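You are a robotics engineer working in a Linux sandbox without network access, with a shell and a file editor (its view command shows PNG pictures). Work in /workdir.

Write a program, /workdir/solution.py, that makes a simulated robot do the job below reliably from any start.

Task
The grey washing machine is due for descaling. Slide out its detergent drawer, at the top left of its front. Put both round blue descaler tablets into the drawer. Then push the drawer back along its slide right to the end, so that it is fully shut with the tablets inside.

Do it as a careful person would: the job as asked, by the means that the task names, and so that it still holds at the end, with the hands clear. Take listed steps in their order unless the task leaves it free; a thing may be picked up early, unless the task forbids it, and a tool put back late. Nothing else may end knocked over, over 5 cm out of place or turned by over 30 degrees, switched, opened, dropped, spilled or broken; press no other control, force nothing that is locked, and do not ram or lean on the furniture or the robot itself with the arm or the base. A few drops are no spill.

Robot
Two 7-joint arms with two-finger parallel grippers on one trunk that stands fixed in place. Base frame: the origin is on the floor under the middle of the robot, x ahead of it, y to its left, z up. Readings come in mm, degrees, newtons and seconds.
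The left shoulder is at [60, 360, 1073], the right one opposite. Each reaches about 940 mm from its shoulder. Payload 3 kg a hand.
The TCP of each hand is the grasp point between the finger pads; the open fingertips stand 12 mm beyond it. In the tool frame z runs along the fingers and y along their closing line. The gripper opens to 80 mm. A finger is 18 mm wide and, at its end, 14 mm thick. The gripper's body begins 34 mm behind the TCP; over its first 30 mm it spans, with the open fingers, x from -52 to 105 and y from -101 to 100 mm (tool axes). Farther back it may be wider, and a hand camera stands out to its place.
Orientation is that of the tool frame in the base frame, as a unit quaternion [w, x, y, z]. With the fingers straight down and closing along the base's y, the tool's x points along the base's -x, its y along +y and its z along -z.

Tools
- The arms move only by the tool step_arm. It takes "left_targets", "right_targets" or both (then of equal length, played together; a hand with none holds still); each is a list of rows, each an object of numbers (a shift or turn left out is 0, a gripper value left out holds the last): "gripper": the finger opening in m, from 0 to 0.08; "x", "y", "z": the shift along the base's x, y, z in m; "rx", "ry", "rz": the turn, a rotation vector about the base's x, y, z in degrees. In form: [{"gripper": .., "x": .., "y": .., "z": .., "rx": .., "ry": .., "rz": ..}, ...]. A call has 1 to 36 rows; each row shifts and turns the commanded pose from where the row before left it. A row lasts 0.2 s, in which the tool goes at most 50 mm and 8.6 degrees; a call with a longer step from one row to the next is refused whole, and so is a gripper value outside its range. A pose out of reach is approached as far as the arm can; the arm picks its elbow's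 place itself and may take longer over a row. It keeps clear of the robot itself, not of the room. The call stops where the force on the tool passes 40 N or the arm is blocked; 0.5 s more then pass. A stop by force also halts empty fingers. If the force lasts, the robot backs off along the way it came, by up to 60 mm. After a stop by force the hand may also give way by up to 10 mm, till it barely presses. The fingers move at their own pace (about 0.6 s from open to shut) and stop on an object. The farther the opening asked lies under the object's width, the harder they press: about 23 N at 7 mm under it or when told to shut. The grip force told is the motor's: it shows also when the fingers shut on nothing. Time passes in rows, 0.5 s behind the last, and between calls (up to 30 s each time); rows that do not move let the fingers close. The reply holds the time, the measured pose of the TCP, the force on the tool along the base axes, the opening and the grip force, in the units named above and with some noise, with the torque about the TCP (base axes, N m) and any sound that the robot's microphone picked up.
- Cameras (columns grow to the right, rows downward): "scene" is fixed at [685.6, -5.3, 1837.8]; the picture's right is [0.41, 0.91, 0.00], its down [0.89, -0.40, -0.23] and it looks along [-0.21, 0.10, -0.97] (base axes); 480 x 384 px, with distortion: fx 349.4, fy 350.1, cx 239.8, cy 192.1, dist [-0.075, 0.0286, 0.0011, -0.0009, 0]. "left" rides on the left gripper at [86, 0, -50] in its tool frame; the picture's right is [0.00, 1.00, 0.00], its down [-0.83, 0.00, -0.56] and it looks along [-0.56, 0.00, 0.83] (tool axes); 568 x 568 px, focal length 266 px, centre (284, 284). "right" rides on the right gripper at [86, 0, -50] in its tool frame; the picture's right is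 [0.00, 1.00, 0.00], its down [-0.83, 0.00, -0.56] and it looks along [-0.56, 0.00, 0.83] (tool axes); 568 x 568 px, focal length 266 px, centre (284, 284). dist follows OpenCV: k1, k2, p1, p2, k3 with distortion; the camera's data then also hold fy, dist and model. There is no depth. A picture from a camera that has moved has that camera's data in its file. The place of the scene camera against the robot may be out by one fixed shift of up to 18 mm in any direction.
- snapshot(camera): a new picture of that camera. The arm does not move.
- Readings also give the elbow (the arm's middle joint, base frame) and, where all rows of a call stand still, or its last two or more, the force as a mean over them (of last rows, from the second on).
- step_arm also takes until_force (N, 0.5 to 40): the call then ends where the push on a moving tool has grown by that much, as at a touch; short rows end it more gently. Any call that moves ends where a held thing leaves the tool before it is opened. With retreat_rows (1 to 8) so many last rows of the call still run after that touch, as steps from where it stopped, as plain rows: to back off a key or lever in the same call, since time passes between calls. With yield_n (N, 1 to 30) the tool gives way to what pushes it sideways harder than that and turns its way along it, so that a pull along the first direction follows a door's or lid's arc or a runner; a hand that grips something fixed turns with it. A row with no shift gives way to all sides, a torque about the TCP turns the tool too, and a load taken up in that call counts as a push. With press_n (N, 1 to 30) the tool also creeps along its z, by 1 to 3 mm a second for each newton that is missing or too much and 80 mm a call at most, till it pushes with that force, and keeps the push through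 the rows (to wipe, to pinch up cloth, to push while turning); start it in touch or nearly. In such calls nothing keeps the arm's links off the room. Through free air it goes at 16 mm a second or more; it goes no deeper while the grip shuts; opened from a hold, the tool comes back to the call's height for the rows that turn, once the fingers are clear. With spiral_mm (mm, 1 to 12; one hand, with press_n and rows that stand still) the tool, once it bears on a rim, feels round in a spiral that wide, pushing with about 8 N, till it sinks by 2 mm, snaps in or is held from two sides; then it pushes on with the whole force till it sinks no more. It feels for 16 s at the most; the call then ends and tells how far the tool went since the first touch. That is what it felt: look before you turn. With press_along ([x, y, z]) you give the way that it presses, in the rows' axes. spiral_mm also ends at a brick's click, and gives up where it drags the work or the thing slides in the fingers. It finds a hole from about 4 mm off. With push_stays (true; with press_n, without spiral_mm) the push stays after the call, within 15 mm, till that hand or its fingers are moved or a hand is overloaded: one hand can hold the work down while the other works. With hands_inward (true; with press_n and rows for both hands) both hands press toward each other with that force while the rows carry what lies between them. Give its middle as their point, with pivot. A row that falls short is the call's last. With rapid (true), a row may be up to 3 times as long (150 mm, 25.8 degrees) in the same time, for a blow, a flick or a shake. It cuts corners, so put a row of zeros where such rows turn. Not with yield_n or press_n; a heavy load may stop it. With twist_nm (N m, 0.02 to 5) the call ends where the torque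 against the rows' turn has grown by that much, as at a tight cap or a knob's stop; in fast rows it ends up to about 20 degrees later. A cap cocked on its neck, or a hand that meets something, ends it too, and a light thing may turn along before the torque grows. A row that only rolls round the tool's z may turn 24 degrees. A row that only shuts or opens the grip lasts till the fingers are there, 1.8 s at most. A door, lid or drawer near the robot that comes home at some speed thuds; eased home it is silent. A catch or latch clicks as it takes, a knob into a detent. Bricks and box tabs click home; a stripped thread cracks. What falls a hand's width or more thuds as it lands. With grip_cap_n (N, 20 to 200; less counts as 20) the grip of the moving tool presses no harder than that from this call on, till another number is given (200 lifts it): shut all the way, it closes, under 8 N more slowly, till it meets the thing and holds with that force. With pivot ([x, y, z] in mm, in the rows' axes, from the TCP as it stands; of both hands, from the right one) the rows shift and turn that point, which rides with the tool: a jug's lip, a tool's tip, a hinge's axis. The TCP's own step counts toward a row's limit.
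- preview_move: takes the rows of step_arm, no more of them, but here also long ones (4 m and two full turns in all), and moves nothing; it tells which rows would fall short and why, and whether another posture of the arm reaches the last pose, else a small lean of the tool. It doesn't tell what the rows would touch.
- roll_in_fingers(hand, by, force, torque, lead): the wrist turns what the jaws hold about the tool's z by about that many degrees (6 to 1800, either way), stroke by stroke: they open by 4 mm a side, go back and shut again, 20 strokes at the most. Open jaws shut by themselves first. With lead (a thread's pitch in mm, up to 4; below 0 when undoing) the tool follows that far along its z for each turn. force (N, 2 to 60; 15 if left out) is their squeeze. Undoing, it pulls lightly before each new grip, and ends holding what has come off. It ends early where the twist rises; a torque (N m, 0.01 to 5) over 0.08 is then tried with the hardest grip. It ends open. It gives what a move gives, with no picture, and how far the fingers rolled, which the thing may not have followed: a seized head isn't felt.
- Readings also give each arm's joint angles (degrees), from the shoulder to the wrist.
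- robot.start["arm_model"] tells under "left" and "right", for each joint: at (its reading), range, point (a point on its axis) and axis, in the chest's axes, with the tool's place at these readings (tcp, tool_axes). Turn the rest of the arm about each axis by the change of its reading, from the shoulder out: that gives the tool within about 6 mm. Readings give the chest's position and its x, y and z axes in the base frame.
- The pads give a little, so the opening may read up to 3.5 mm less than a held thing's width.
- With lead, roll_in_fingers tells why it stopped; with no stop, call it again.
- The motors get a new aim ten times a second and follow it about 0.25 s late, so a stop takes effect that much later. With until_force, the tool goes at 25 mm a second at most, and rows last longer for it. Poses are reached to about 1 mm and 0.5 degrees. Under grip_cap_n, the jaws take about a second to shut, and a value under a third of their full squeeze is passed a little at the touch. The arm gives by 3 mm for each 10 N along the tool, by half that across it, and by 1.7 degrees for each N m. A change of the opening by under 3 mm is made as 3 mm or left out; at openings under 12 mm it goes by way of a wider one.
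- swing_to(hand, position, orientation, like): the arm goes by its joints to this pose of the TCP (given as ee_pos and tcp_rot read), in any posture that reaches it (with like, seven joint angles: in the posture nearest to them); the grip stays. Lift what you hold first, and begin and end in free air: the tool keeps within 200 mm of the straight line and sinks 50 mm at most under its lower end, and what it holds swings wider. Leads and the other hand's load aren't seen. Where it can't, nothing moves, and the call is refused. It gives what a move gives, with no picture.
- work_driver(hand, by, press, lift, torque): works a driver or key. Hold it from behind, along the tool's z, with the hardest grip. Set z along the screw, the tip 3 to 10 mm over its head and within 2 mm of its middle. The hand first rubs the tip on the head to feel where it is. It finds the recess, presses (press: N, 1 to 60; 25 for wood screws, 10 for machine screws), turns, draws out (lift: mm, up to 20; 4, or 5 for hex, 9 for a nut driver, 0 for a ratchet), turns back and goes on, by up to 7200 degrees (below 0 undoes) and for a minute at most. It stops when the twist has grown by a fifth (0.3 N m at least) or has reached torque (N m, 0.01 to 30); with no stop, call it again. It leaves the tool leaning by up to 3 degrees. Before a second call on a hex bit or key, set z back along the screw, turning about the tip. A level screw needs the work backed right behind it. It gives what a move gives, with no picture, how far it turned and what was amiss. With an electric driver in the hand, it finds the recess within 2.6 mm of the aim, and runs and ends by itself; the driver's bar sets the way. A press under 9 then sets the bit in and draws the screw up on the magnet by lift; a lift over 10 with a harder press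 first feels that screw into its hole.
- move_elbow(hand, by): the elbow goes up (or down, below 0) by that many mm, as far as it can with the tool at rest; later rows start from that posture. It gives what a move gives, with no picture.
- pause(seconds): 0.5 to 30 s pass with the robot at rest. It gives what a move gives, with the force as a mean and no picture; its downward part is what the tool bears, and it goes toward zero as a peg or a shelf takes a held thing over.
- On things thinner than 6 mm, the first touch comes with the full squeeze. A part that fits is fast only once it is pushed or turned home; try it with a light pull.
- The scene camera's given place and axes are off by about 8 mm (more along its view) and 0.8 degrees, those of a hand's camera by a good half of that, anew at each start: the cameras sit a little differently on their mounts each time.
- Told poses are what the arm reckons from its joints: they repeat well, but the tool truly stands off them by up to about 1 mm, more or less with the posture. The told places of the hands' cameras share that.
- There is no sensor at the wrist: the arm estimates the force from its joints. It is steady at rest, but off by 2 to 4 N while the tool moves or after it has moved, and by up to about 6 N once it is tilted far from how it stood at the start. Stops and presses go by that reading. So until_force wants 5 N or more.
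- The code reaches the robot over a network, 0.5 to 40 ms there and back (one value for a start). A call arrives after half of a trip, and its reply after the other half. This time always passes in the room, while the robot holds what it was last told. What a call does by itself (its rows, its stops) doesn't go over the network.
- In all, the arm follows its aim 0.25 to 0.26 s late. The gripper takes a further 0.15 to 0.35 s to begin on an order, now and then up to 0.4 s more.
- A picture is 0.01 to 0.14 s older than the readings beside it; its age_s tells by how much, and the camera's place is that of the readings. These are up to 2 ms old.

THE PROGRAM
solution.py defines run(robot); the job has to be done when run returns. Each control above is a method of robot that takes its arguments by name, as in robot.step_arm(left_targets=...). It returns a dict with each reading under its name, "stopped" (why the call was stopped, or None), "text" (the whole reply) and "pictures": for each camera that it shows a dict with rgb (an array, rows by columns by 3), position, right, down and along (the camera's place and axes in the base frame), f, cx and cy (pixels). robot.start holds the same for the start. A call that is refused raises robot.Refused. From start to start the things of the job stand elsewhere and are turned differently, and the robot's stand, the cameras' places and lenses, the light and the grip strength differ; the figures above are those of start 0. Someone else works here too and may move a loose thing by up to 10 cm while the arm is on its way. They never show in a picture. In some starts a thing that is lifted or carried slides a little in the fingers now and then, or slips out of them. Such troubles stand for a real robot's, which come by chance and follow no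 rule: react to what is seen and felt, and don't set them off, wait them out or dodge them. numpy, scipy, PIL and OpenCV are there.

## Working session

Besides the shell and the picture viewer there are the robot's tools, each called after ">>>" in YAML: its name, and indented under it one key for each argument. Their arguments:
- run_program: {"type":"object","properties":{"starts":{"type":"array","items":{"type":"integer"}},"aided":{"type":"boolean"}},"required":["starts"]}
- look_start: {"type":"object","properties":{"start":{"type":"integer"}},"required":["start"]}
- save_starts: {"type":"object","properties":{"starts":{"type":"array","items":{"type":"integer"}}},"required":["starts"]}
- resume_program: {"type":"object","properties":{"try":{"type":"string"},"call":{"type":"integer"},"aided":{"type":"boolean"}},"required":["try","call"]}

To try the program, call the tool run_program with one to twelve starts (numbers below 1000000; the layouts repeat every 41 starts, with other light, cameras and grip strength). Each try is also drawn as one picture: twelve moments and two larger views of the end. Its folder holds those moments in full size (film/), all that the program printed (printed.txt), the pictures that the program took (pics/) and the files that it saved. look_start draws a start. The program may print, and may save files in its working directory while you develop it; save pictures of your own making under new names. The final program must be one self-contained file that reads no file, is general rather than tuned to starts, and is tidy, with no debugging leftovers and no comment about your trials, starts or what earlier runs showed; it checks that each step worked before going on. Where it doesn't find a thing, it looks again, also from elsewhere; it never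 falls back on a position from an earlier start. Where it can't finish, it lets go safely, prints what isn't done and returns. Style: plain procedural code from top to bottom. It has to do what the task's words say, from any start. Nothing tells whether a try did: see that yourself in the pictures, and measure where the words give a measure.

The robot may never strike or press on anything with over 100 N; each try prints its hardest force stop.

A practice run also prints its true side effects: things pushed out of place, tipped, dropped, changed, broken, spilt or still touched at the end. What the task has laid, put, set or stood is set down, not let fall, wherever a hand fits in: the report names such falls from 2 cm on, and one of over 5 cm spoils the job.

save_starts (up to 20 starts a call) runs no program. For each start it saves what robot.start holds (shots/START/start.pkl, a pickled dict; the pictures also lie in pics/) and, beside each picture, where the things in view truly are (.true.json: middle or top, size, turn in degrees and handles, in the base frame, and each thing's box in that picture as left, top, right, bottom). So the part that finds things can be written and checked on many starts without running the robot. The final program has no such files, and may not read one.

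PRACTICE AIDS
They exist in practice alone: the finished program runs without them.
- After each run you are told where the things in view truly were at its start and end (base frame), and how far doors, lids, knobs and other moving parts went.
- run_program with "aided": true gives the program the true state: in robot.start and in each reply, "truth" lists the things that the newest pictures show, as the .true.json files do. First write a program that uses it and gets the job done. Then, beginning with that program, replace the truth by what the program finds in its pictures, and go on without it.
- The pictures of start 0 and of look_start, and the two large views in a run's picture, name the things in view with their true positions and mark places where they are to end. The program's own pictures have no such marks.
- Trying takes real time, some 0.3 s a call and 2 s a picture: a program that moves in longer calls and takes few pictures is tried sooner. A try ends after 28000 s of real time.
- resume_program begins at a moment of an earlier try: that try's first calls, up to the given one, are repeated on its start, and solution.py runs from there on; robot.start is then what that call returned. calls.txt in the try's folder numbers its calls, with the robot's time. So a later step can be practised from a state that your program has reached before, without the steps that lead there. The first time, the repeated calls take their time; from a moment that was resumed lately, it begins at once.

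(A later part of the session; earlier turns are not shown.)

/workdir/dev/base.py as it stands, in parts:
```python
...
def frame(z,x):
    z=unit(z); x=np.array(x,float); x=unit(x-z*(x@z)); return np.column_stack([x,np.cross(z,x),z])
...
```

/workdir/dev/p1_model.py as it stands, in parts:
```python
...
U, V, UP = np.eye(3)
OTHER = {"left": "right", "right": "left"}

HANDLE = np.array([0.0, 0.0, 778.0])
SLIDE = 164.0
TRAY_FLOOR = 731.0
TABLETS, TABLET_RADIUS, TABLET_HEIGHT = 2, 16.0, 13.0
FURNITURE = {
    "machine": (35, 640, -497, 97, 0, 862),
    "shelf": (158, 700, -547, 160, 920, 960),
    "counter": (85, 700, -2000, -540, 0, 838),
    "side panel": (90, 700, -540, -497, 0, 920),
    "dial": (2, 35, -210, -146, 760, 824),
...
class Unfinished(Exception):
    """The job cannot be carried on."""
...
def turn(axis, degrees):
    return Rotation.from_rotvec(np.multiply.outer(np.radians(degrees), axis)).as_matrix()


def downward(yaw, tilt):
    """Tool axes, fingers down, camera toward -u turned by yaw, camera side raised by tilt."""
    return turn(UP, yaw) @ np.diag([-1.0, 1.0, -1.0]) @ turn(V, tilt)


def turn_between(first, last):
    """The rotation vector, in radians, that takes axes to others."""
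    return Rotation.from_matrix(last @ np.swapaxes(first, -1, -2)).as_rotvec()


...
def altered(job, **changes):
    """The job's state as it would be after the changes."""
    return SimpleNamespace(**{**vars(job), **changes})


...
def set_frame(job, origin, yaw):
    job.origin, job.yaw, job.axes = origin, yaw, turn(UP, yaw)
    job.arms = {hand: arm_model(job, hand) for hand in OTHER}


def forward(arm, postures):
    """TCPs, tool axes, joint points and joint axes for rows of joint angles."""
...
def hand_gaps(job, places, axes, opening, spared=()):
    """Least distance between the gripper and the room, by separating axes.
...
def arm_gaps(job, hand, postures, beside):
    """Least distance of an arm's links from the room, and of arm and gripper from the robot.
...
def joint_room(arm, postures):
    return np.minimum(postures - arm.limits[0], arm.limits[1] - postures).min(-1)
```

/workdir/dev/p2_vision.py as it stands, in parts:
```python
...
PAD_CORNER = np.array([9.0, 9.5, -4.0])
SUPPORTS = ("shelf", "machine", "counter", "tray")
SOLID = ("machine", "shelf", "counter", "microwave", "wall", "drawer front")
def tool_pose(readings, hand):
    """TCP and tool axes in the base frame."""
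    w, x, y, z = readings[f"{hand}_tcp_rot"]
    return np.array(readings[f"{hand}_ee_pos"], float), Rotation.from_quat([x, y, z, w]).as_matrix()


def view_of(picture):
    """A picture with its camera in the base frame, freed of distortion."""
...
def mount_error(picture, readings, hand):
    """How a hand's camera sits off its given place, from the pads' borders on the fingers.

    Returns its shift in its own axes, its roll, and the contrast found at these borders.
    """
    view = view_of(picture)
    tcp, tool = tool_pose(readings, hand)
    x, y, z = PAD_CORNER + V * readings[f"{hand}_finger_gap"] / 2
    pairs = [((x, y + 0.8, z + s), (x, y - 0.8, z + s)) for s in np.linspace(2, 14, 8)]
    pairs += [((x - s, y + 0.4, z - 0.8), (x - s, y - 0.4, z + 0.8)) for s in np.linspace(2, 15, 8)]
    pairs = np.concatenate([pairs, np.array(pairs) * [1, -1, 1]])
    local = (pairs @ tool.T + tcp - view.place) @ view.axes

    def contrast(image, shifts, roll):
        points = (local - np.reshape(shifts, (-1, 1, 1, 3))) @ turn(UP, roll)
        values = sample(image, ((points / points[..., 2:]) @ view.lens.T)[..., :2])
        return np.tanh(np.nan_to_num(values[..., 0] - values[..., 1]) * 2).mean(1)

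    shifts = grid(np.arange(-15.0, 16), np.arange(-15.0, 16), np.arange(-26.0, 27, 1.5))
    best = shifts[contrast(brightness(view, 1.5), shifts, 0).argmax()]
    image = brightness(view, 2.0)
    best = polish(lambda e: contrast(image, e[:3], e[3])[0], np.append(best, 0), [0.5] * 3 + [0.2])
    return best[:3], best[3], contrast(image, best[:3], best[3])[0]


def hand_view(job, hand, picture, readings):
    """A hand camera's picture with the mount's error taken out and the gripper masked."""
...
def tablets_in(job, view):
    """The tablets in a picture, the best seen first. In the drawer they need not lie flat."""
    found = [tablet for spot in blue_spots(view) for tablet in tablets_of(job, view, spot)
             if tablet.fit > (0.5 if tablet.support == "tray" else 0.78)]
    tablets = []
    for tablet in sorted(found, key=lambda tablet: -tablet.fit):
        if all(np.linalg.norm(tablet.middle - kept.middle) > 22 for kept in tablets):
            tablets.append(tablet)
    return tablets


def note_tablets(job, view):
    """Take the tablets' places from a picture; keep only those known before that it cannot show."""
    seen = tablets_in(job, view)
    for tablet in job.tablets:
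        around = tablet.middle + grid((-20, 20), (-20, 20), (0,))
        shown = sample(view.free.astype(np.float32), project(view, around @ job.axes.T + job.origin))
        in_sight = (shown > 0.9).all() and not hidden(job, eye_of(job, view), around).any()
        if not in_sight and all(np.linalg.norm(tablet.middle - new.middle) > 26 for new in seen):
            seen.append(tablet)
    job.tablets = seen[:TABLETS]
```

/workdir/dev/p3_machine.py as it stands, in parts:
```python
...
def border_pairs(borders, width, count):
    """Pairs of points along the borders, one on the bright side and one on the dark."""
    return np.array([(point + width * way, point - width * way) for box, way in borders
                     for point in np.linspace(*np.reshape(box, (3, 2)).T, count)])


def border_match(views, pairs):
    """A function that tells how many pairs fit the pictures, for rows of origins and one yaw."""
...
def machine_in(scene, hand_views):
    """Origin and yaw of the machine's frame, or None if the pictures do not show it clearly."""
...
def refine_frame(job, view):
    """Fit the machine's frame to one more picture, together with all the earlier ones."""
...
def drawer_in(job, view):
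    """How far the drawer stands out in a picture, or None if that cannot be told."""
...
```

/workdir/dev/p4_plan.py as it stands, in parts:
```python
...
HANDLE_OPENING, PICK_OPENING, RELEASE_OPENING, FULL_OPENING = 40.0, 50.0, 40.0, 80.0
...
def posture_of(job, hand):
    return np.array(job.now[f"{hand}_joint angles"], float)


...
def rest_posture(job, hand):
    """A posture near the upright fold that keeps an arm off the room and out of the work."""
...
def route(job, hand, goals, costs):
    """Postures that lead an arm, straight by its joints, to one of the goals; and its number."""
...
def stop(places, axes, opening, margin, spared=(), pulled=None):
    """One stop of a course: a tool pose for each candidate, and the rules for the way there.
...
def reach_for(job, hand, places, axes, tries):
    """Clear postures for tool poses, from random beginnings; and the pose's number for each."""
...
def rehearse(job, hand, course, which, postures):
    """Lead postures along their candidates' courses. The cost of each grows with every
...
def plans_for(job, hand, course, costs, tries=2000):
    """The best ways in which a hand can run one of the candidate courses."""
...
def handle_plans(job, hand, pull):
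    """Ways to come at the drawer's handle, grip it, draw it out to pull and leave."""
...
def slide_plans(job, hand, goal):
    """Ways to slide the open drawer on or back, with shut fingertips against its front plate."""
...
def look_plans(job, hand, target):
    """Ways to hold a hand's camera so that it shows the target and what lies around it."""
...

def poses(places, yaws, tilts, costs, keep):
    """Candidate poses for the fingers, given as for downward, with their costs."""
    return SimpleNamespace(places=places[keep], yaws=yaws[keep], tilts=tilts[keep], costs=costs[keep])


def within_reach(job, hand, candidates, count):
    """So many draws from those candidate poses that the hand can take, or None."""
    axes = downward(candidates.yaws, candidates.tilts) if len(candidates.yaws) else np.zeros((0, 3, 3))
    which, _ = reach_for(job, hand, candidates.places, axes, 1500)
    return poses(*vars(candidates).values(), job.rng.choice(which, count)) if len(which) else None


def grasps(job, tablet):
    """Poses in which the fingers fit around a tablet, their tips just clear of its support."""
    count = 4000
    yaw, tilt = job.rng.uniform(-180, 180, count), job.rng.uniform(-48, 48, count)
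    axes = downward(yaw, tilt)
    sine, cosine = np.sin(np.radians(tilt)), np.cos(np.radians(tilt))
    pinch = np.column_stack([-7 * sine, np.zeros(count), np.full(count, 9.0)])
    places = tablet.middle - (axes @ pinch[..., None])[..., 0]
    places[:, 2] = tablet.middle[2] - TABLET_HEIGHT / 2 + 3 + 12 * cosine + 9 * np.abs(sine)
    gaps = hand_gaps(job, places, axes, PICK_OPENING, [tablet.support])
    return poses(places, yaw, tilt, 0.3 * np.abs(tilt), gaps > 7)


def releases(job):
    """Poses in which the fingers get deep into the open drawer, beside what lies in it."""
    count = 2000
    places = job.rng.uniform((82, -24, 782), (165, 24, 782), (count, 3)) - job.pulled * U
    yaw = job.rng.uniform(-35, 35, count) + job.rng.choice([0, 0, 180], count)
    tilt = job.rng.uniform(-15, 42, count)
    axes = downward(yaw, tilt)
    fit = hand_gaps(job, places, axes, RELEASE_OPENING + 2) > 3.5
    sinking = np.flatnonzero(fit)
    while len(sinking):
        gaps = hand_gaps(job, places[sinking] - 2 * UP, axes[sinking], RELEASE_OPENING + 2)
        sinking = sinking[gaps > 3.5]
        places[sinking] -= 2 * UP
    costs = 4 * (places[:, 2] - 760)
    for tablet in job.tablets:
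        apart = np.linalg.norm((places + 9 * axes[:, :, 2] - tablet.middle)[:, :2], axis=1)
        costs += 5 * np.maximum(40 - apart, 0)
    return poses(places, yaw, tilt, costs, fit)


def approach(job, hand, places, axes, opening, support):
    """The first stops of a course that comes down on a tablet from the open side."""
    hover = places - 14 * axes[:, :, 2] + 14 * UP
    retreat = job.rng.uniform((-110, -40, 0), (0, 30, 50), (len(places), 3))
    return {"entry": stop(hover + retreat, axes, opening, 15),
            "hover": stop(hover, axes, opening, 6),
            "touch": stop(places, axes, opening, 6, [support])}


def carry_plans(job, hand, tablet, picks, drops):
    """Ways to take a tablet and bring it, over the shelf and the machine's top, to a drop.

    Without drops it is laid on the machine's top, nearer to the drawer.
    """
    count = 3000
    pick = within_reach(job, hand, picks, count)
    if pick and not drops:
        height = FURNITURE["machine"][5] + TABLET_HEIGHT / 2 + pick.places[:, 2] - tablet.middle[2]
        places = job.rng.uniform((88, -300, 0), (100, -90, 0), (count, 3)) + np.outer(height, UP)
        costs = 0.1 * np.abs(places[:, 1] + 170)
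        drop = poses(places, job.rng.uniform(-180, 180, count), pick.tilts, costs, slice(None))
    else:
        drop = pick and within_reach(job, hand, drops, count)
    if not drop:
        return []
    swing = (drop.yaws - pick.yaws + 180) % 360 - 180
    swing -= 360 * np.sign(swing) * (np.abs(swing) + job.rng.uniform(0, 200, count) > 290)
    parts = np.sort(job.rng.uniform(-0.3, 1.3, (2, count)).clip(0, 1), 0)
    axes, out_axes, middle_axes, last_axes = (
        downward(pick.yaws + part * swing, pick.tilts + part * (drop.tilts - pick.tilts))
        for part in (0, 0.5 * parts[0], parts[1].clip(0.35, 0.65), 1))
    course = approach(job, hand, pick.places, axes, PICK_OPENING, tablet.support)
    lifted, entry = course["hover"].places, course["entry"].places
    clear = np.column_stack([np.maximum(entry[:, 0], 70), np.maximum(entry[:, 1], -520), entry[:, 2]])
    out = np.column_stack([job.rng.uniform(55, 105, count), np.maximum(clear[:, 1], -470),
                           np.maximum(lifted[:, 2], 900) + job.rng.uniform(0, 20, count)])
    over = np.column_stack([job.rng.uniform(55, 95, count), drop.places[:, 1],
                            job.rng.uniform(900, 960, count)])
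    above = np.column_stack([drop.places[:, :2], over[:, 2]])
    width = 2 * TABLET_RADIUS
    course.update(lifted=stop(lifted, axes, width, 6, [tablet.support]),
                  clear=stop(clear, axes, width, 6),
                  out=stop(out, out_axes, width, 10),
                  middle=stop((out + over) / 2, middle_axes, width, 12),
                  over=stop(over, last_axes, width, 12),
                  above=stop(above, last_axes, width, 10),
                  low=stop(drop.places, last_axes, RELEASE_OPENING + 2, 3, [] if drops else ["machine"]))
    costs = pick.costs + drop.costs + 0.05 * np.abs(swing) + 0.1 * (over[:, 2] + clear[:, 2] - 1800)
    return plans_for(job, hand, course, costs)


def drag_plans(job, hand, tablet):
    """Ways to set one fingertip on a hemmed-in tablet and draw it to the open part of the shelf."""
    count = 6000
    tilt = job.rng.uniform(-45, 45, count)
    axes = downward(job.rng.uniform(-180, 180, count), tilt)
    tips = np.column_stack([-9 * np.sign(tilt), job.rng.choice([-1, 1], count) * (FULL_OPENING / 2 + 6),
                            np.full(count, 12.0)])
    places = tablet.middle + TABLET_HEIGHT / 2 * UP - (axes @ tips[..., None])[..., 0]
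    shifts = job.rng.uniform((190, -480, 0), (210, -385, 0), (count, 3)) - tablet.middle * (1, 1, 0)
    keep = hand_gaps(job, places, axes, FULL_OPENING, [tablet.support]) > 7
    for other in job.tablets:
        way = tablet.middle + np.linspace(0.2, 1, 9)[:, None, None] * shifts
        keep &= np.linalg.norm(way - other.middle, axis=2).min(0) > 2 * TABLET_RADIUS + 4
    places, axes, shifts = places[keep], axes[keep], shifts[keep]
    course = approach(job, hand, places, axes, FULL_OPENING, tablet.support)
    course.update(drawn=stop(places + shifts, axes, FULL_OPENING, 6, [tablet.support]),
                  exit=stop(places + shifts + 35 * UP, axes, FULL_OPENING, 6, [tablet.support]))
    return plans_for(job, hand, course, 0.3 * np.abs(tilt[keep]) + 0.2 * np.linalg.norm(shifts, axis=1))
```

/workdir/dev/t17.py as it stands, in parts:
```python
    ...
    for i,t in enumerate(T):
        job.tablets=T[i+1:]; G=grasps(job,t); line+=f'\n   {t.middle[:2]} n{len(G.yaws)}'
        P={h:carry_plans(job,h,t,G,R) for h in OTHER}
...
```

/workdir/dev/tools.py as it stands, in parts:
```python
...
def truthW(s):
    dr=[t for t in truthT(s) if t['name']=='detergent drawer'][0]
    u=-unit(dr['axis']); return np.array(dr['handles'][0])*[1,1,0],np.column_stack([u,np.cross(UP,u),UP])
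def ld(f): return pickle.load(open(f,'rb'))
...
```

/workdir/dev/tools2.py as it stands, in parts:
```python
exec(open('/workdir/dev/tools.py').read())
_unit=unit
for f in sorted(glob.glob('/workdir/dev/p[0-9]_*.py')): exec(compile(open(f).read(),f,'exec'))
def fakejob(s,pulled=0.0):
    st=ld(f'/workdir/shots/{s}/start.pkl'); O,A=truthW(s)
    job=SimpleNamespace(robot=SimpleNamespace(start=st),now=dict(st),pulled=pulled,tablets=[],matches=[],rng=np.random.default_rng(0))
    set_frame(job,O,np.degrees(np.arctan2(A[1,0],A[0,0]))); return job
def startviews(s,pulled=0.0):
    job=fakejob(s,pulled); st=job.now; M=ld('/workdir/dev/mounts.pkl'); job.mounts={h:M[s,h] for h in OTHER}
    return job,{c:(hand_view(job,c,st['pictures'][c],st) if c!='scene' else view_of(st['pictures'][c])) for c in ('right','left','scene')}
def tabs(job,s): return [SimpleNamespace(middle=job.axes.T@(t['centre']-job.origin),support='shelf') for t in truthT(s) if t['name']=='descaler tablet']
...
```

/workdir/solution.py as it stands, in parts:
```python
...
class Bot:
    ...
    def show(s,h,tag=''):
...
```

```bash
cd /workdir && python - <<'EOF'
s=open('dev/p1_model.py').read()
s=s.replace('''def downward(yaw, tilt):
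    """Tool axes, fingers down, camera toward -u turned by yaw, camera side raised by tilt."""
    return turn(UP, yaw) @ np.diag([-1.0, 1.0, -1.0]) @ turn(V, tilt)
''','''def downward(yaw, tilt, lean=0.0):
    """Tool axes, fingers down: the camera toward -u turned by yaw, the camera's side raised by
    tilt, and the fingers' closing line tipped by lean."""
    return turn(UP, yaw) @ np.diag([-1.0, 1.0, -1.0]) @ turn(V, tilt) @ turn(U, lean)
''')
open('dev/p1_model.py','w').write(s)
s=open('dev/p4_plan.py').read()
a=s.index('def poses('); b=s.index('def approach(')
s=s[:a]+'''def within_reach(job, hand, candidates, count):
    """So many draws from those candidates (places, angles, costs) that a hand can take, or None."""
    places, angles, _ = candidates
    if not len(places):
        return None
    which, _ = reach_for(job, hand, places, downward(*angles.T), 2000)
    if not len(which):
        return None
    draws = job.rng.choice(which, count)
    return [values[draws] for values in candidates]


def grasps(job, tablet):
    """Poses in which the fingers fit around a tablet, their tips just clear of its support."""
    count = 4000
    angles = job.rng.uniform((-180, -48, 0), (180, 48, 0), (count, 3))
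    axes = downward(*angles.T)
    sine, cosine = axes[:, 2, 0], -axes[:, 2, 2]
    pinch = np.column_stack([-7 * sine, np.zeros(count), np.full(count, 9.0)])
    places = tablet.middle - (axes @ pinch[..., None])[..., 0]
    places[:, 2] = tablet.middle[2] - TABLET_HEIGHT / 2 + 3 + 12 * cosine + 9 * np.abs(sine)
    fit = hand_gaps(job, places, axes, PICK_OPENING, [tablet.support]) > 7
    return places[fit], angles[fit], 0.3 * np.abs(angles[fit, 1])


def releases(job):
    """Poses in which the fingers get deep into the open drawer, beside what lies in it."""
    count = 6000
    places = job.rng.uniform((78, -24, 784), (165, 24, 784), (count, 3)) - job.pulled * U
    angles = job.rng.uniform((-25, -14, -14), (25, 28, 14), (count, 3))
    angles[::4, 0] += 180
    angles[::2, 2] *= 0.2
    axes = downward(*angles.T)
    fit = hand_gaps(job, places, axes, RELEASE_OPENING) > 3.5
    sinking = np.flatnonzero(fit)
    while len(sinking):
        gaps = hand_gaps(job, places[sinking] - 2 * UP, axes[sinking], RELEASE_OPENING)
        sinking = sinking[gaps > 3.5]
        places[sinking] -= 2 * UP
    costs = 4 * (places[:, 2] - 760)
    for tablet in job.tablets:
        apart = np.linalg.norm((places + 9 * axes[:, :, 2] - tablet.middle)[:, :2], axis=1)
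        costs += 3 * np.maximum(38 - apart, 0)
    return places[fit], angles[fit], costs[fit]


'''+s[b:]
a=s.index('def carry_plans('); b=s.index('def drag_plans(')
s=s[:a]+'''def carry_plans(job, hand, tablet, picks, drops):
    """Ways to take a tablet and bring it, over the shelf and the machine's top, to a drop.

    Without drops it is laid on the machine's top, nearer to the drawer.
    """
    count = 3000
    picks = within_reach(job, hand, picks, count)
    if not picks:
        return []
    grip, angles, costs = picks
    if drops:
        drops, base = within_reach(job, hand, drops, count), []
        if not drops:
            return []
        low, last_angles, drop_costs = drops
    else:
        low, base = job.rng.uniform((88, -300, 0), (100, -90, 0), (count, 3)), ["machine"]
        low[:, 2] = FURNITURE["machine"][5] + TABLET_HEIGHT / 2 + grip[:, 2] - tablet.middle[2]
        last_angles = angles + np.outer(job.rng.uniform(-180, 180, count), (1, 0, 0))
        drop_costs = 0.1 * np.abs(low[:, 1] + 170)
    change = (last_angles - angles + 180) % 360 - 180
    long_way = np.abs(change[:, 0]) + job.rng.uniform(0, 200, count) > 290
    change[:, 0] -= 360 * np.sign(change[:, 0]) * long_way
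    parts = np.sort(job.rng.uniform(-0.3, 1.3, (2, count, 1)).clip(0, 1), 0)
    axes, out_axes, middle_axes, last_axes = (
        downward(*(angles + part * change).T)
        for part in (0, 0.5 * parts[0], parts[1].clip(0.35, 0.65), 1))
    course = approach(job, grip, axes, PICK_OPENING, tablet.support)
    lifted, clear = course["hover"].places, np.maximum(course["entry"].places, (70, -520, 0))
    out = np.column_stack([job.rng.uniform(55, 105, count), np.maximum(clear[:, 1], -470),
                           np.maximum(lifted[:, 2], 900) + job.rng.uniform(0, 20, count)])
    over = np.column_stack([job.rng.uniform(55, 95, count), low[:, 1] - job.rng.uniform(0, 60, count),
                            job.rng.uniform(900, 960, count)])
    above = np.column_stack([low[:, :2], over[:, 2]])
    width = 2 * TABLET_RADIUS
    course.update(lifted=stop(lifted, axes, width, 6, [tablet.support]),
                  clear=stop(clear, axes, width, 6),
                  out=stop(out, out_axes, width, 10),
                  middle=stop((out + over) / 2, middle_axes, width, 12),
                  over=stop(over, last_axes, width, 12),
                  above=stop(above, last_axes, width, 10),
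                  low=stop(low, last_axes, RELEASE_OPENING, 3, base))
    costs = costs + drop_costs + 0.05 * np.abs(change[:, 0]) + 0.1 * (over + clear - 900)[:, 2]
    return plans_for(job, hand, course, costs)


'''+s[b:]
s=s.replace("def approach(job, hand, places","def approach(job, places").replace("course = approach(job, hand, places","course = approach(job, places")
s=s.replace("0.1 * (over + clear - 900)[:, 2]","0.1 * (over + clear - 1800)[:, 2]")
open('dev/p4_plan.py','w').write(s)
EOF
sed -i 's/len(G.yaws)/len(G[0])/' dev/t17.py
cat > dev/t21.py <<'EOF'
exec(open('dev/tools2.py').read())
np.set_printoptions(precision=0)
seen=set()
for s in range(41):
    job=fakejob(s,160); key=tuple((job.arms["left"].points[1][:2]/10).round())
    if key in seen: continue
    seen.add(key)
    job.rests={h:rest_posture(job,h) for h in OTHER}
    t0=time.time(); R=releases(job); line=f'{s} {job.arms["left"].points[1][:2]} n{len(R[0])} {time.time()-t0:.1f}s'
    for h in OTHER:
        D=within_reach(job,h,R,3000)
        if D: b=D[2].argmin(); line+=f' | {h} {len(np.unique(D[0],axis=0))} {D[0][b]} {D[1][b]}'
    print(line,flush=True)
EOF
export OMP_NUM_THREADS=1 OPENBLAS_NUM_THREADS=1; python dev/t21.py
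```

```text
0 [-452.  -20.] n1121 0.2s | left 538 [-64.  -1. 764.] [-7.  7.  0.] | right 11 [-58. -13. 774.] [-13.  -0. -10.]
1 [-674. -233.] n1121 0.1s | left 642 [-64.  -1. 764.] [-7.  7.  0.] | right 582 [-72. -10. 764.] [-10.   8.  -0.]
3 [-674. -183.] n1121 0.1s | left 625 [-64.  -1. 764.] [-7.  7.  0.] | right 591 [-64.  -1. 764.] [-7.  7.  0.]
4 [-624. -183.] n1121 0.1s | left 629 [-64.  -1. 764.] [-7.  7.  0.] | right 568 [-66. -10. 764.] [-8.  7. -0.]
7 [-674. -133.] n1121 0.1s | left 594 [-64.  -1. 764.] [-7.  7.  0.] | right 587 [-64.  -1. 764.] [-7.  7.  0.]
8 [-674. -433.] n1121 0.1s | left 572 [-64.  -1. 764.] [-7.  7.  0.]
9 [-625. -233.] n1121 0.1s | left 635 [-64.  -1. 764.] [-7.  7.  0.] | right 555 [-64.  -1. 764.] [-7.  7.  0.]
10 [-624. -383.] n1121 0.1s | left 655 [-72. -10. 764.] [-10.   8.  -0.]
11 [-675. -533.] n1121 0.1s | left 122 [-80.  -3. 770.] [ 1.  1. -3.]
14 [-674. -333.] n1121 0.1s | left 667 [-72. -10. 764.] [-10.   8.  -0.] | right 4 [-68. -12. 780.] [  7.  -4. -13.]
19 [-624. -283.] n1121 0.1s | left 648 [-64.  -1. 764.] [-7.  7.  0.] | right 407 [-64.  -1. 764.] [-7.  7.  0.]
20 [-724. -484.] n1121 0.1s | left 75 [-78. -12. 772.] [ 2. -2. -3.]
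29 [-774. -133.] n1121 0.1s | left 649 [-72. -10. 764.] [-10.   8.  -0.] | right 603 [-64.  -1. 764.] [-7.  7.  0.]
31 [-624. -483.] n1121 0.1s | left 632 [-66. -10. 764.] [-8.  7. -0.]
32 [-402.  -70.] n1121 0.1s | left 565 [-64.  -1. 764.] [-7.  7.  0.]
36 [-624. -133.] n1121 0.1s | left 597 [-64.  -1. 764.] [-7.  7.  0.] | right 563 [-66. -10. 764.] [-8.  7. -0.]
```

```bash
cd /workdir && cat > dev/p5_job.py <<'EOF'


# ---------------------------------------------------------------- moving

TOUCH_FORCE, HOME_FORCE = 8.0, 30.0
OPEN_PULL, OPEN_ENOUGH = 160.0, 145.0


def command(job, control, **arguments):
    """Call one of the robot's controls and keep its readings; tell why it stopped short, if so."""
    job.now = {**job.now, **getattr(job.robot, control)(**arguments)}
    return job.now["stopped"]


def where(job, hand):
    """TCP and tool axes in the machine's frame."""
    tcp, tool = tool_pose(job.now, hand)
    return job.axes.T @ (tcp - job.origin), job.axes.T @ tool


def glide(job, hand, place, axes, stride=20.0, **options):
    """Move a tool straight to a pose, by about stride in each row; tell whether it got there."""
    tcp, tool = where(job, hand)
    shift, spin = job.axes @ (place - tcp), job.axes @ np.degrees(turn_between(tool, axes))
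    count = int(max(np.linalg.norm(shift) / stride, np.linalg.norm(spin) / 6)) + 1
    row = dict(zip(("x", "y", "z", "rx", "ry", "rz"), (np.append(shift / 1000, spin) / count).tolist()))
    for first in range(0, count, 36):
        if command(job, "step_arm", **{f"{hand}_targets": [row] * min(36, count - first)}, **options):
            return False
    return True


def shift_by(job, hand, shift, **options):
    tcp, tool = where(job, hand)
    return glide(job, hand, tcp + shift, tool, **options)


def set_fingers(job, hand, opening):
    command(job, "step_arm", **{f"{hand}_targets": [{"gripper": opening / 1000}, {}, {}]})


def holds(job, hand, width):
    return (width - 6 < job.now[f"{hand}_finger_gap"] < width + 4
            and job.now[f"{hand}_grip_force"] > 8)


def swing(job, hand, path):
    """Swing an arm through postures in short legs; tell whether it got to the last."""
    for first, last in zip([posture_of(job, hand), *path], path):
        for posture in np.linspace(first, last, int(np.abs(last - first).max() / 35) + 2)[1:]:
            (tcp,), (tool,), _, _ = forward(job.arms[hand], posture)
            x, y, z, w = Rotation.from_matrix(job.axes @ tool).as_quat().tolist()
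            try:
                if command(job, "swing_to", hand=hand, position=(job.axes @ tcp + job.origin).tolist(),
                           orientation=[w, x, y, z], like=posture.tolist()):
                    return False
            except job.robot.Refused:
                return False
    return True


def travel(job, hand, goals, costs):
    """Bring an arm to one of the postures; tell to which, or None."""
    for _ in range(3):
        path, number = route(job, hand, goals, costs)
        if path is not None and swing(job, hand, path):
            return number
    return None


def park(job, hand):
    at_rest = np.abs(posture_of(job, hand) - job.rests[hand]).max() < 12
    return at_rest or travel(job, hand, [job.rests[hand]], [0]) is not None


def take_up(job, plans):
    """Park one arm and bring the other to the entry of a good plan; return that plan, or None."""
    if not plans:
        return None
    hand = min(plans, key=lambda plan: plan.cost).hand
    plans = [plan for plan in plans if plan.hand == hand]
    if not park(job, OTHER[hand]):
        return None
    opening = plans[0].course["entry"].opening
    if abs(job.now[f"{hand}_finger_gap"] - opening) > 3:
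        set_fingers(job, hand, opening)
    number = travel(job, hand, [plan.posture for plan in plans], [plan.cost for plan in plans])
    return None if number is None else plans[number]


def go(job, plan, name, shift=0.0, **options):
    """Move to a stop of a plan; tell whether the tool got there."""
    goal = plan.course[name]
    return glide(job, plan.hand, goal.places[plan.number] + shift, goal.axes[plan.number], **options)


def take_view(job, hand):
    command(job, "snapshot", camera=hand)
    return hand_view(job, hand, job.now["pictures"][hand], job.now)


def look(job, hand):
    """Take a picture and bring the machine's frame and the tablets' places up to date."""
    view = take_view(job, hand)
    refine_frame(job, view)
    note_tablets(job, view)
    return view


def look_at(job, target):
    """Take a picture of a place with whichever hand gets there best; None if neither does."""
    plan = take_up(job, [plan for hand in OTHER for plan in look_plans(job, hand, target)])
    return plan and look(job, plan.hand)


# ---------------------------------------------------------------- the steps of the job

def find_machine(job):
    """Find the machine and the tablets, looking again from further back if need be."""
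    pictures = job.robot.start["pictures"]
    job.mounts = {hand: mount_error(pictures[hand], job.now, hand) for hand in OTHER}
    views = [hand_view(job, hand, pictures[hand], job.now) for hand in OTHER]
    found = machine_in(view_of(pictures["scene"]), views)
    for _ in range(3):
        if not found:
            rows = [{"x": -0.01, "ry": -3.0}] * 4
            command(job, "step_arm", left_targets=rows, right_targets=rows, until_force=TOUCH_FORCE)
            views = [take_view(job, hand) for hand in OTHER]
            command(job, "snapshot", camera="scene")
            found = machine_in(view_of(job.now["pictures"]["scene"]), views)
    if not found:
        raise Unfinished("the washing machine was not found")
    set_frame(job, *found)
    job.matches = [border_match(views, border_pairs(BORDERS + DRAWER_BORDERS, 2.5, 6))]
    for view in views:
        note_tablets(job, view)
    job.rests = {hand: rest_posture(job, hand) for hand in OTHER}


def check_drawer(job, hand):
    """Correct how far the drawer is taken to stand out, where a picture tells otherwise."""
    seen = drawer_in(job, take_view(job, hand))
    if seen is not None and abs(seen - job.pulled) > 6:
        job.pulled = seen if seen > 6 else 0.0


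def pull_handle(job):
    """Draw the drawer out by its handle, as far as an arm can follow it."""
    for pull in (OPEN_PULL, 110, 85, 70, 58):
        plans = [plan for hand in OTHER for plan in handle_plans(job, hand, pull)]
        if plans:
            break
    plan = take_up(job, plans)
    if not plan:
        return
    hand = plan.hand
    look(job, hand)
    if go(job, plan, "entry") and go(job, plan, "grip", until_force=TOUCH_FORCE):
        set_fingers(job, hand, 0)
        if holds(job, hand, HANDLE_THICKNESS):
            before = where(job, hand)[0]
            go(job, plan, "drawn", stride=8)
            if holds(job, hand, HANDLE_THICKNESS):
                job.pulled += (before - where(job, hand)[0])[0]
        set_fingers(job, hand, HANDLE_OPENING)
    shift_by(job, hand, -45 * where(job, hand)[1][:, 2])
    check_drawer(job, hand)


def slide_drawer(job, goals):
    """Slide the open drawer with the fingertips to the first of the goals that is in reach.

    At its shut end it is pressed home. Tells whether it then stood firm in that place.
    """
    for goal in goals:
        plans = [plan for hand in OTHER for plan in slide_plans(job, hand, goal)]
        if plans:
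            break
    plan = take_up(job, plans)
    if not plan:
        return False
    hand, way = plan.hand, U * np.sign(job.pulled - goal)
    touching = plan.course["slid"].places[plan.number] + SHORT_OF_TOUCH * way
    firm = False
    if go(job, plan, "entry") and go(job, plan, "before", until_force=TOUCH_FORCE):
        if go(job, plan, "slid", (SHORT_OF_TOUCH if goal else -8) * way, stride=8) and not goal:
            firm = not go(job, plan, "slid", 30 * way, stride=1, until_force=HOME_FORCE)
        pulled = goal + (touching - where(job, hand)[0])[0]
        job.pulled = min(pulled, job.pulled) if way[0] > 0 else max(pulled, job.pulled)
        firm = firm and job.pulled < 4
        job.pulled = 0.0 if firm else max(job.pulled, 1.0)
        shift_by(job, hand, -16 * way)
    shift_by(job, hand, -45 * where(job, hand)[1][:, 2])
    check_drawer(job, hand)
    return firm and job.pulled == 0


def open_drawer(job):
    for _ in range(6):
        if job.pulled < 50:
            pull_handle(job)
        elif job.pulled < OPEN_ENOUGH:
            slide_drawer(job, [OPEN_PULL - 2])
    if job.pulled < OPEN_ENOUGH:
        raise Unfinished("the drawer could not be slid out")


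def shut_drawer(job):
    for _ in range(6):
        if slide_drawer(job, [goal for goal in (0, 50, 75, 100) if not goal or goal < job.pulled - 20]):
            return
    raise Unfinished("the drawer could not be pushed home")


def come_down_on(job, plan, tablet):
    """Hover over a tablet and look at it again. Returns the shift from where it was planned
    for to where it is seen, or None after going back if the plan does not suit it any more."""
    hand, touch = plan.hand, plan.course["touch"]
    if go(job, plan, "entry") and go(job, plan, "hover", stride=10):
        job.tablets.append(tablet)
        look(job, hand)
        for seen in job.tablets:
            shift = seen.middle - tablet.middle
            others = altered(job, tablets=[other for other in job.tablets if other is not seen])
            if seen is not tablet and np.linalg.norm(shift) < 12 and hand_gaps(
                    others, touch.places[[plan.number]] + shift, touch.axes[[plan.number]],
                    touch.opening, touch.spared)[0] > 4:
                return shift
    go(job, plan, "entry", stride=10)
    return None
EOF
echo
```

```text
(no output)
```

```bash
cd /workdir && python - <<'EOF'
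s=open('dev/p5_job.py').read()
s=s[:s.index('def come_down_on')]
s=s.replace('[{"gripper": opening / 1000}, {}, {}]','[{"gripper": opening / 1000}]').replace('"slid", 30 * way','"slid", 24 * way')
s+='''def without(job, tablet):
    return [other for other in job.tablets if other is not tablet]


def hover_over(job, plan, tablet):
    """Hover over a tablet and look at it again; return it as it is seen now.

    If it is gone, or lies where the plan no longer fits, the hand goes back and None is returned.
    """
    touch = plan.course["touch"]
    if go(job, plan, "entry") and go(job, plan, "hover", stride=10):
        job.tablets = without(job, tablet)
        look(job, plan.hand)
        for seen in job.tablets:
            shift = seen.middle - tablet.middle
            gap = hand_gaps(altered(job, tablets=without(job, seen)), touch.places[[plan.number]] + shift,
                            touch.axes[[plan.number]], touch.opening, touch.spared)[0]
            if np.linalg.norm(shift) < 12 and gap > 4:
                return seen
    go(job, plan, "entry", stride=10)
    return None


def drag(job, plan, tablet):
    seen = hover_over(job, plan, tablet)
    if seen:
        shift = seen.middle - tablet.middle - DRAG_PRESS * UP
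        if go(job, plan, "touch", shift, stride=3, until_force=2 * TOUCH_FORCE):
            go(job, plan, "drawn", shift, stride=5, until_force=2 * TOUCH_FORCE)
        shift_by(job, plan.hand, 30 * UP, stride=10)
        job.tablets = without(job, seen)
        look(job, plan.hand)


def pick_up(job, plan, tablet):
    """Grip a tablet and lift it; tell whether it is in the fingers."""
    seen = hover_over(job, plan, tablet)
    if not seen:
        return False
    shift = seen.middle - tablet.middle
    job.tablets = without(job, seen)
    if go(job, plan, "touch", shift, stride=4, until_force=TOUCH_FORCE):
        set_fingers(job, plan.hand, 0)
        if holds_tablet(job, plan.hand):
            go(job, plan, "lifted", shift, stride=6)
        if holds_tablet(job, plan.hand):
            return True
        set_fingers(job, plan.hand, PICK_OPENING)
    go(job, plan, "hover", stride=10)
    look(job, plan.hand)
    go(job, plan, "entry", stride=10)
    return False


def set_down(job, hand):
    """Lower a held tablet onto what lies under it, open the fingers and rise again."""
    place, axes = where(job, hand)
    if holds_tablet(job, hand):
        shift_by(job, hand, -170 * UP, stride=5, until_force=TOUCH_FORCE)
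    set_fingers(job, hand, RELEASE_OPENING)
    glide(job, hand, place, axes)


def carry(job, plan, tablet):
    """Bring a tablet to the plan's end and let it go there; then look where it lies."""
    hand, low = plan.hand, plan.course["low"].places[plan.number]
    if not pick_up(job, plan, tablet):
        return
    if all(go(job, plan, name, stride=16) and holds_tablet(job, hand)
           for name in ("clear", "out", "middle", "over", "above")):
        go(job, plan, "low", stride=4, until_force=TOUCH_FORCE)
        if where(job, hand)[0][2] < low[2] + 12:
            job.released += holds_tablet(job, hand) and low[0] < FURNITURE["machine"][0]
            set_fingers(job, hand, RELEASE_OPENING)
        go(job, plan, "above")
        if holds_tablet(job, hand):
            go(job, plan, "over")
    set_down(job, hand)
    look(job, hand)


def advance(job, tablet):
    """Bring a tablet into the drawer or, failing that, nearer to it. Tell whether a way was found."""
    scene = altered(job, tablets=without(job, tablet))
    picks, drops = grasps(scene, tablet), releases(scene)
    step, plans = carry, [plan for hand in OTHER for plan in carry_plans(scene, hand, tablet, picks, drops)]
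    if not plans:
        plans = [plan for hand in OTHER for plan in carry_plans(scene, hand, tablet, picks, None)]
    if not plans and tablet.support == "shelf":
        step, plans = drag, [plan for hand in OTHER for plan in drag_plans(scene, hand, tablet)]
    plan = take_up(job, plans)
    if plan:
        step(job, plan, tablet)
    return bool(plan)


def search(job):
    """Look over the places where a tablet may lie until both are known."""
    tray = (125 - job.pulled, 0, TRAY_FLOOR + 10)
    for target in [(210, -440, 966), (100, -340, 868), (100, -80, 868), tray, (140, -640, 844)]:
        if len(job.tablets) < TABLETS:
            look_at(job, np.array(target, float))


def load_tablets(job):
    for _ in range(20):
        if all(tablet.support == "tray" for tablet in job.tablets):
            search(job)
        loose = [tablet for tablet in job.tablets if tablet.support != "tray"]
        if not loose and max(len(job.tablets), job.released) >= TABLETS:
            return
        for tablet in sorted(loose, key=lambda tablet: tablet.middle[0]):
            if advance(job, tablet):
                break
    raise Unfinished("a tablet could not be found or reached")


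def run(robot):
    job = SimpleNamespace(robot=robot, now=dict(robot.start), rng=np.random.default_rng(0),
                          pulled=0.0, tablets=[], released=0, rests={})
    steps = [("find the washing machine", find_machine), ("slide out the drawer", open_drawer),
             ("put both tablets in", load_tablets), ("shut the drawer", shut_drawer)]
    try:
        while steps:
            steps[0][1](job)
            steps.pop(0)
        print("Both tablets are in the drawer and it is shut.")
    except (Unfinished, robot.Refused) as trouble:
        print(f"Stopped: {trouble}. Not done: {', '.join(name for name, _ in steps)}.")
    for hand in job.rests:
        if holds_tablet(job, hand):
            set_down(job, hand)
        park(job, hand)
'''
s=s.replace('''def swing(job''','''def holds_tablet(job, hand):
    return holds(job, hand, 2 * TABLET_RADIUS)


def swing(job''')
s=s.replace("OPEN_PULL, OPEN_ENOUGH = 160.0, 145.0","OPEN_PULL, OPEN_ENOUGH = 160.0, 145.0\nDRAG_PRESS = 2.5")
open('dev/p5_job.py','w').write(s)
s=open('dev/p1_model.py').read()
s=s.replace("HANDLE = np.array([0.0, 0.0, 778.0])","HANDLE, HANDLE_THICKNESS = np.array([0.0, 0.0, 778.0]), 12.0")
open('dev/p1_model.py','w').write(s)
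s=open('dev/p2_vision.py').read()
s=s.replace("    job.tablets = seen[:TABLETS]\n","    job.tablets = sorted(seen, key=lambda tablet: tablet.fit < SURE_FIT)[:TABLETS]\n")
s=s.replace('(0.5 if tablet.support == "tray" else 0.78)','(TRAY_FIT if tablet.support == "tray" else SURE_FIT)')
s=s.replace('SUPPORTS = (','SURE_FIT, TRAY_FIT = 0.78, 0.5\nSUPPORTS = (')
s=s.replace("return best[:3], best[3], contrast(image, best[:3], best[3])[0]","return best[:3], best[3]")
s=s.replace("Returns its shift in its own axes, its roll, and the contrast found at these borders.","Returns its shift in its own axes and its roll.")
open('dev/p2_vision.py','w').write(s)
EOF
cat > dev/dbg.py <<'EOF'


import pickle, time, traceback
np.set_printoptions(precision=1, suppress=True, linewidth=170)
LOG = []; TAG = ['']
def _wrap(name, show):
    f = globals()[name]
    def g(*a, **k):
        t0 = time.time(); r = f(*a, **k)
        m = show(r, *a, **k)
        if m is not None: print(f'  [{name} {time.time()-t0:.1f}s] {m}')
        return r
    globals()[name] = g
_command = command
def command(job, control, **a):
    try: r = _command(job, control, **a)
    except job.robot.Refused as e:
        print('REFUSED', control, e); raise
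    hand = a.get('hand') or a.get('camera') or ('left' if 'left_targets' in a else 'right')
    rec = {k: v for k, v in job.now.items() if k not in ('pictures', 'truth', 'arm_model')}
    rec.update(control=control, hand=hand, tag=TAG[0], pulled=job.pulled, args={k: v for k, v in a.items() if 'targets' not in k})
    if hasattr(job, 'origin'): rec.update(origin=job.origin, yaw=job.yaw)
    LOG.append(rec)
    if control != 'snapshot' and hasattr(job, 'arms'):
        q = posture_of(job, hand); p, R = where(job, hand)
        ag = arm_gaps(job, hand, q, posture_of(job, OTHER[hand]))[0]
        extra = f" dq{np.abs(q - a['like']).max():.0f}" if 'like' in a else ''
        snd = [l for l in job.now['text'].splitlines() if 'sound' in l or 'heard' in l]
        print(f"{len(LOG)} {control[:5]} {hand[0]} {TAG[0]} {p} F{job.axes.T @ job.now[hand + '_contact_force']} g{job.now[hand + '_finger_gap']:.1f}/{job.now[hand + '_grip_force']:.0f} arm{ag:.0f} j{joint_room(job.arms[hand], q):.0f}{extra} {r or ''} {' '.join(snd)}")
    TAG[0] = ''
    return r
_go = go
def go(job, plan, name, *a, **k):
    TAG[0] = name
    return _go(job, plan, name, *a, **k)
def _yt(a): return f'y{np.degrees(np.arctan2(-a[0,1],a[1,1])):.0f} t{np.degrees(np.arcsin(a[2,0])):.0f} l{np.degrees(np.arcsin(a[2,1])):.0f}'
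def _pl(r, job, hand, *a):
    if not r: return f'{hand} none'
    p = r[0]; last = list(p.course.values())[-1]
    return f"{hand} {len(r)} cost {p.cost:.0f} {_yt(p.course['entry'].axes[p.number])} > {_yt(last.axes[p.number])} {last.places[p.number]}"
for n in ('handle_plans', 'slide_plans', 'carry_plans', 'drag_plans', 'look_plans'): _wrap(n, _pl)
_wrap('route', lambda r, job, hand, *a: f'{hand} ' + ('NONE' if r[0] is None else f'{len(r[0])} legs, goal {r[1]} {r[0][-1].round()}'))
_wrap('note_tablets', lambda r, job, v: f'frame {job.origin[:2]} {job.yaw:.2f} ' + ' '.join(f'{t.support}{t.middle[:2]}{t.fit:.2f}' for t in job.tablets))
_wrap('drawer_in', lambda r, job, v: f'seen {r} believed {job.pulled:.1f}')
def _tu(r, job, plans):
    if r: return f'from actual posture: {rehearse(altered(job, tablets=[]), r.hand, r.course, np.array([r.number]), posture_of(job, r.hand)[None])[0]:.0f} planned {rehearse(altered(job, tablets=[]), r.hand, r.course, np.array([r.number]), r.posture[None])[0]:.0f}'
_wrap('take_up', _tu)
_run = run
def run(robot):
    try: _run(robot)
    finally: pickle.dump(LOG, open('log.pkl', 'wb'))
EOF
cat > dev/build.sh <<'EOF'
#!/bin/bash
cd /workdir/dev
cat p1_model.py p2_vision.py p3_machine.py p4_plan.py p5_job.py > /tmp/sol.py
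[ "$1" = dbg ] && cat dbg.py >> /tmp/sol.py
python -m py_compile /tmp/sol.py && cp /tmp/sol.py ../solution.py && wc -l ../solution.py
EOF
chmod +x dev/build.sh; dev/build.sh dbg; python -m pyflakes solution.py 2>&1 | head
cat > dev/t22.py <<'EOF'
exec(open('dev/tools2.py').read())
import sys
np.set_printoptions(precision=1)
for s in map(int,sys.argv[1:]):
    st=ld(f'/workdir/shots/{s}/start.pkl'); O,A=truthW(s)
    job = SimpleNamespace(robot=SimpleNamespace(start=st), now=dict(st), rng=np.random.default_rng(0), pulled=0.0, tablets=[], released=0, rests={})
    t0=time.time(); find_machine(job); print(s,job.origin-O,job.yaw,[(t.middle,round(t.fit,2)) for t in job.tablets],time.time()-t0)
    for h in OTHER:
        t0=time.time(); print(job.rests[h],route(job,h,[job.rests[h]],[0]),time.time()-t0)
    for pull in (160,110,85,70,58):
        P=[p for h in OTHER for p in handle_plans(job,h,pull)]
        if P: break
    print(pull,[(p.hand,round(p.cost)) for p in P[::4]])
    job.pulled=pull
    if pull<160: print('nudge',[(p.hand,round(p.cost)) for h in OTHER for p in slide_plans(job,h,158)[:1]])
    job.pulled=160
    for goal in (0,50,75,100):
        t0=time.time(); P=[p for h in OTHER for p in slide_plans(job,h,goal)[:1]]; print('shut',goal,[(p.hand,round(p.cost),p.course['near'].axes[p.number][:,2]) for p in P],time.time()-t0)
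        if P: break
    print('look',[[len(look_plans(job,h,np.array(t,float))) for h in OTHER] for t in [(210, -440, 966), (100, -340, 868), (100, -80, 868), (-35,0,741), (140, -640, 844)]])
EOF
export OMP_NUM_THREADS=1 OPENBLAS_NUM_THREADS=1; python dev/t22.py 1 0 32 11
```

```text
1270 ../solution.py
python3.13: No module named pyflakes
1 [ 1.5 -0.3  0. ] -45.0 [(array([ 183.5, -413.4,  966.5]), np.float64(0.97)), (array([ 246. , -502.2,  966.5]), np.float64(0.96))] 2.683556079864502
[ -6.1 -56.2 -12.1 124.8  -4.9 101.3  55.3] (array([[ -6.1, -56.2, -12.1, 124.8,  -4.9, 101.3,  55.3]]), np.int64(0)) 0.07011842727661133
[-16.7 -34.1 -29.5 111.5 -10.4  56.5  -1.5] (array([[-16.7, -34.1, -29.5, 111.5, -10.4,  56.5,  -1.5]]), np.int64(0)) 0.09688282012939453
160 [('left', 29), ('left', 49), ('right', 29), ('right', 31)]
shut 0 [('left', 44, array([ 0.8, -0.1, -0.6])), ('right', 39, array([ 0.8, -0. , -0.6]))] 1.8802554607391357
look [[8, 8], [8, 8], [8, 8], [8, 8], [8, 8]]
0 [-3.2 -0.4  0. ] -0.5 [(array([ 224.5, -507.7,  966.5]), np.float64(0.94)), (array([ 259.1, -408.9,  966.5]), np.float64(0.93))] 2.6518936157226562
[-14.9 -58.    4.  130.5  16.6  59.6  65.3] (array([[-14.9, -58. ,   4. , 130.5,  16.6,  59.6,  65.3]]), np.int64(0)) 0.0775749683380127
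[  3.5 -25.2 -25.1 133.8  13.7  88.4  -3.9] (array([[  3.5, -25.2, -25.1, 133.8,  13.7,  88.4,  -3.9]]), np.int64(0)) 0.1057734489440918
110 [('left', 98), ('right', 68), ('right', 77)]
nudge [('left', 57), ('right', 40)]
shut 0 [('right', 53, array([ 0.4,  0.1, -0.9]))] 0.996955394744873
look [[8, 8], [8, 8], [8, 8], [8, 8], [8, 8]]
32 [0.5 2.  0. ] 0.0 [(array([ 184.4, -415.4,  966.5]), np.float64(0.96)), (array([ 182.2, -524.2,  966.5]), np.float64(0.95))] 2.5872764587402344
[-10.5 -52.3  -0.5 125.8  -1.8  55.2 -24.6] (array([[-10.5, -52.3,  -0.5, 125.8,  -1.8,  55.2, -24.6]]), np.int64(0)) 0.08455181121826172
[-11.8 -31.5  -0.2 140.8   4.1  84.9  -6.8] (array([[-11.8, -31.5,  -0.2, 140.8,   4.1,  84.9,  -6.8]]), np.int64(0)) 0.09169268608093262
85 [('right', 126)]
nudge [('left', 96)]
shut 0 [('right', 90, array([ 0.3,  0.4, -0.9]))] 0.8611388206481934
look [[8, 8], [8, 8], [8, 8], [8, 8], [8, 8]]
11 [-0.1  3.4  0. ] -45.0 [(array([ 171.5, -378.3,  966.5]), np.float64(0.98)), (array([ 220.2, -535.7,  966.5]), np.float64(0.95))] 2.597179889678955
[  0.2 -55.2 -21.4 138.7 -10.5  91.7   3.5] (array([[  0.2, -55.2, -21.4, 138.7, -10.5,  91.7,   3.5]]), np.int64(0)) 0.07244610786437988
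[-11.8 -31.5  -0.2 140.8   4.1  84.9  -6.8] (array([[-11.8, -31.5,  -0.2, 140.8,   4.1,  84.9,  -6.8]]), np.int64(0)) 0.08415102958679199
160 [('left', 19), ('left', 22)]
shut 0 [('left', 39, array([ 0.9,  0.2, -0.3]))] 0.8801455497741699
look [[8, 8], [8, 8], [8, 0], [8, 8], [8, 8]]
```

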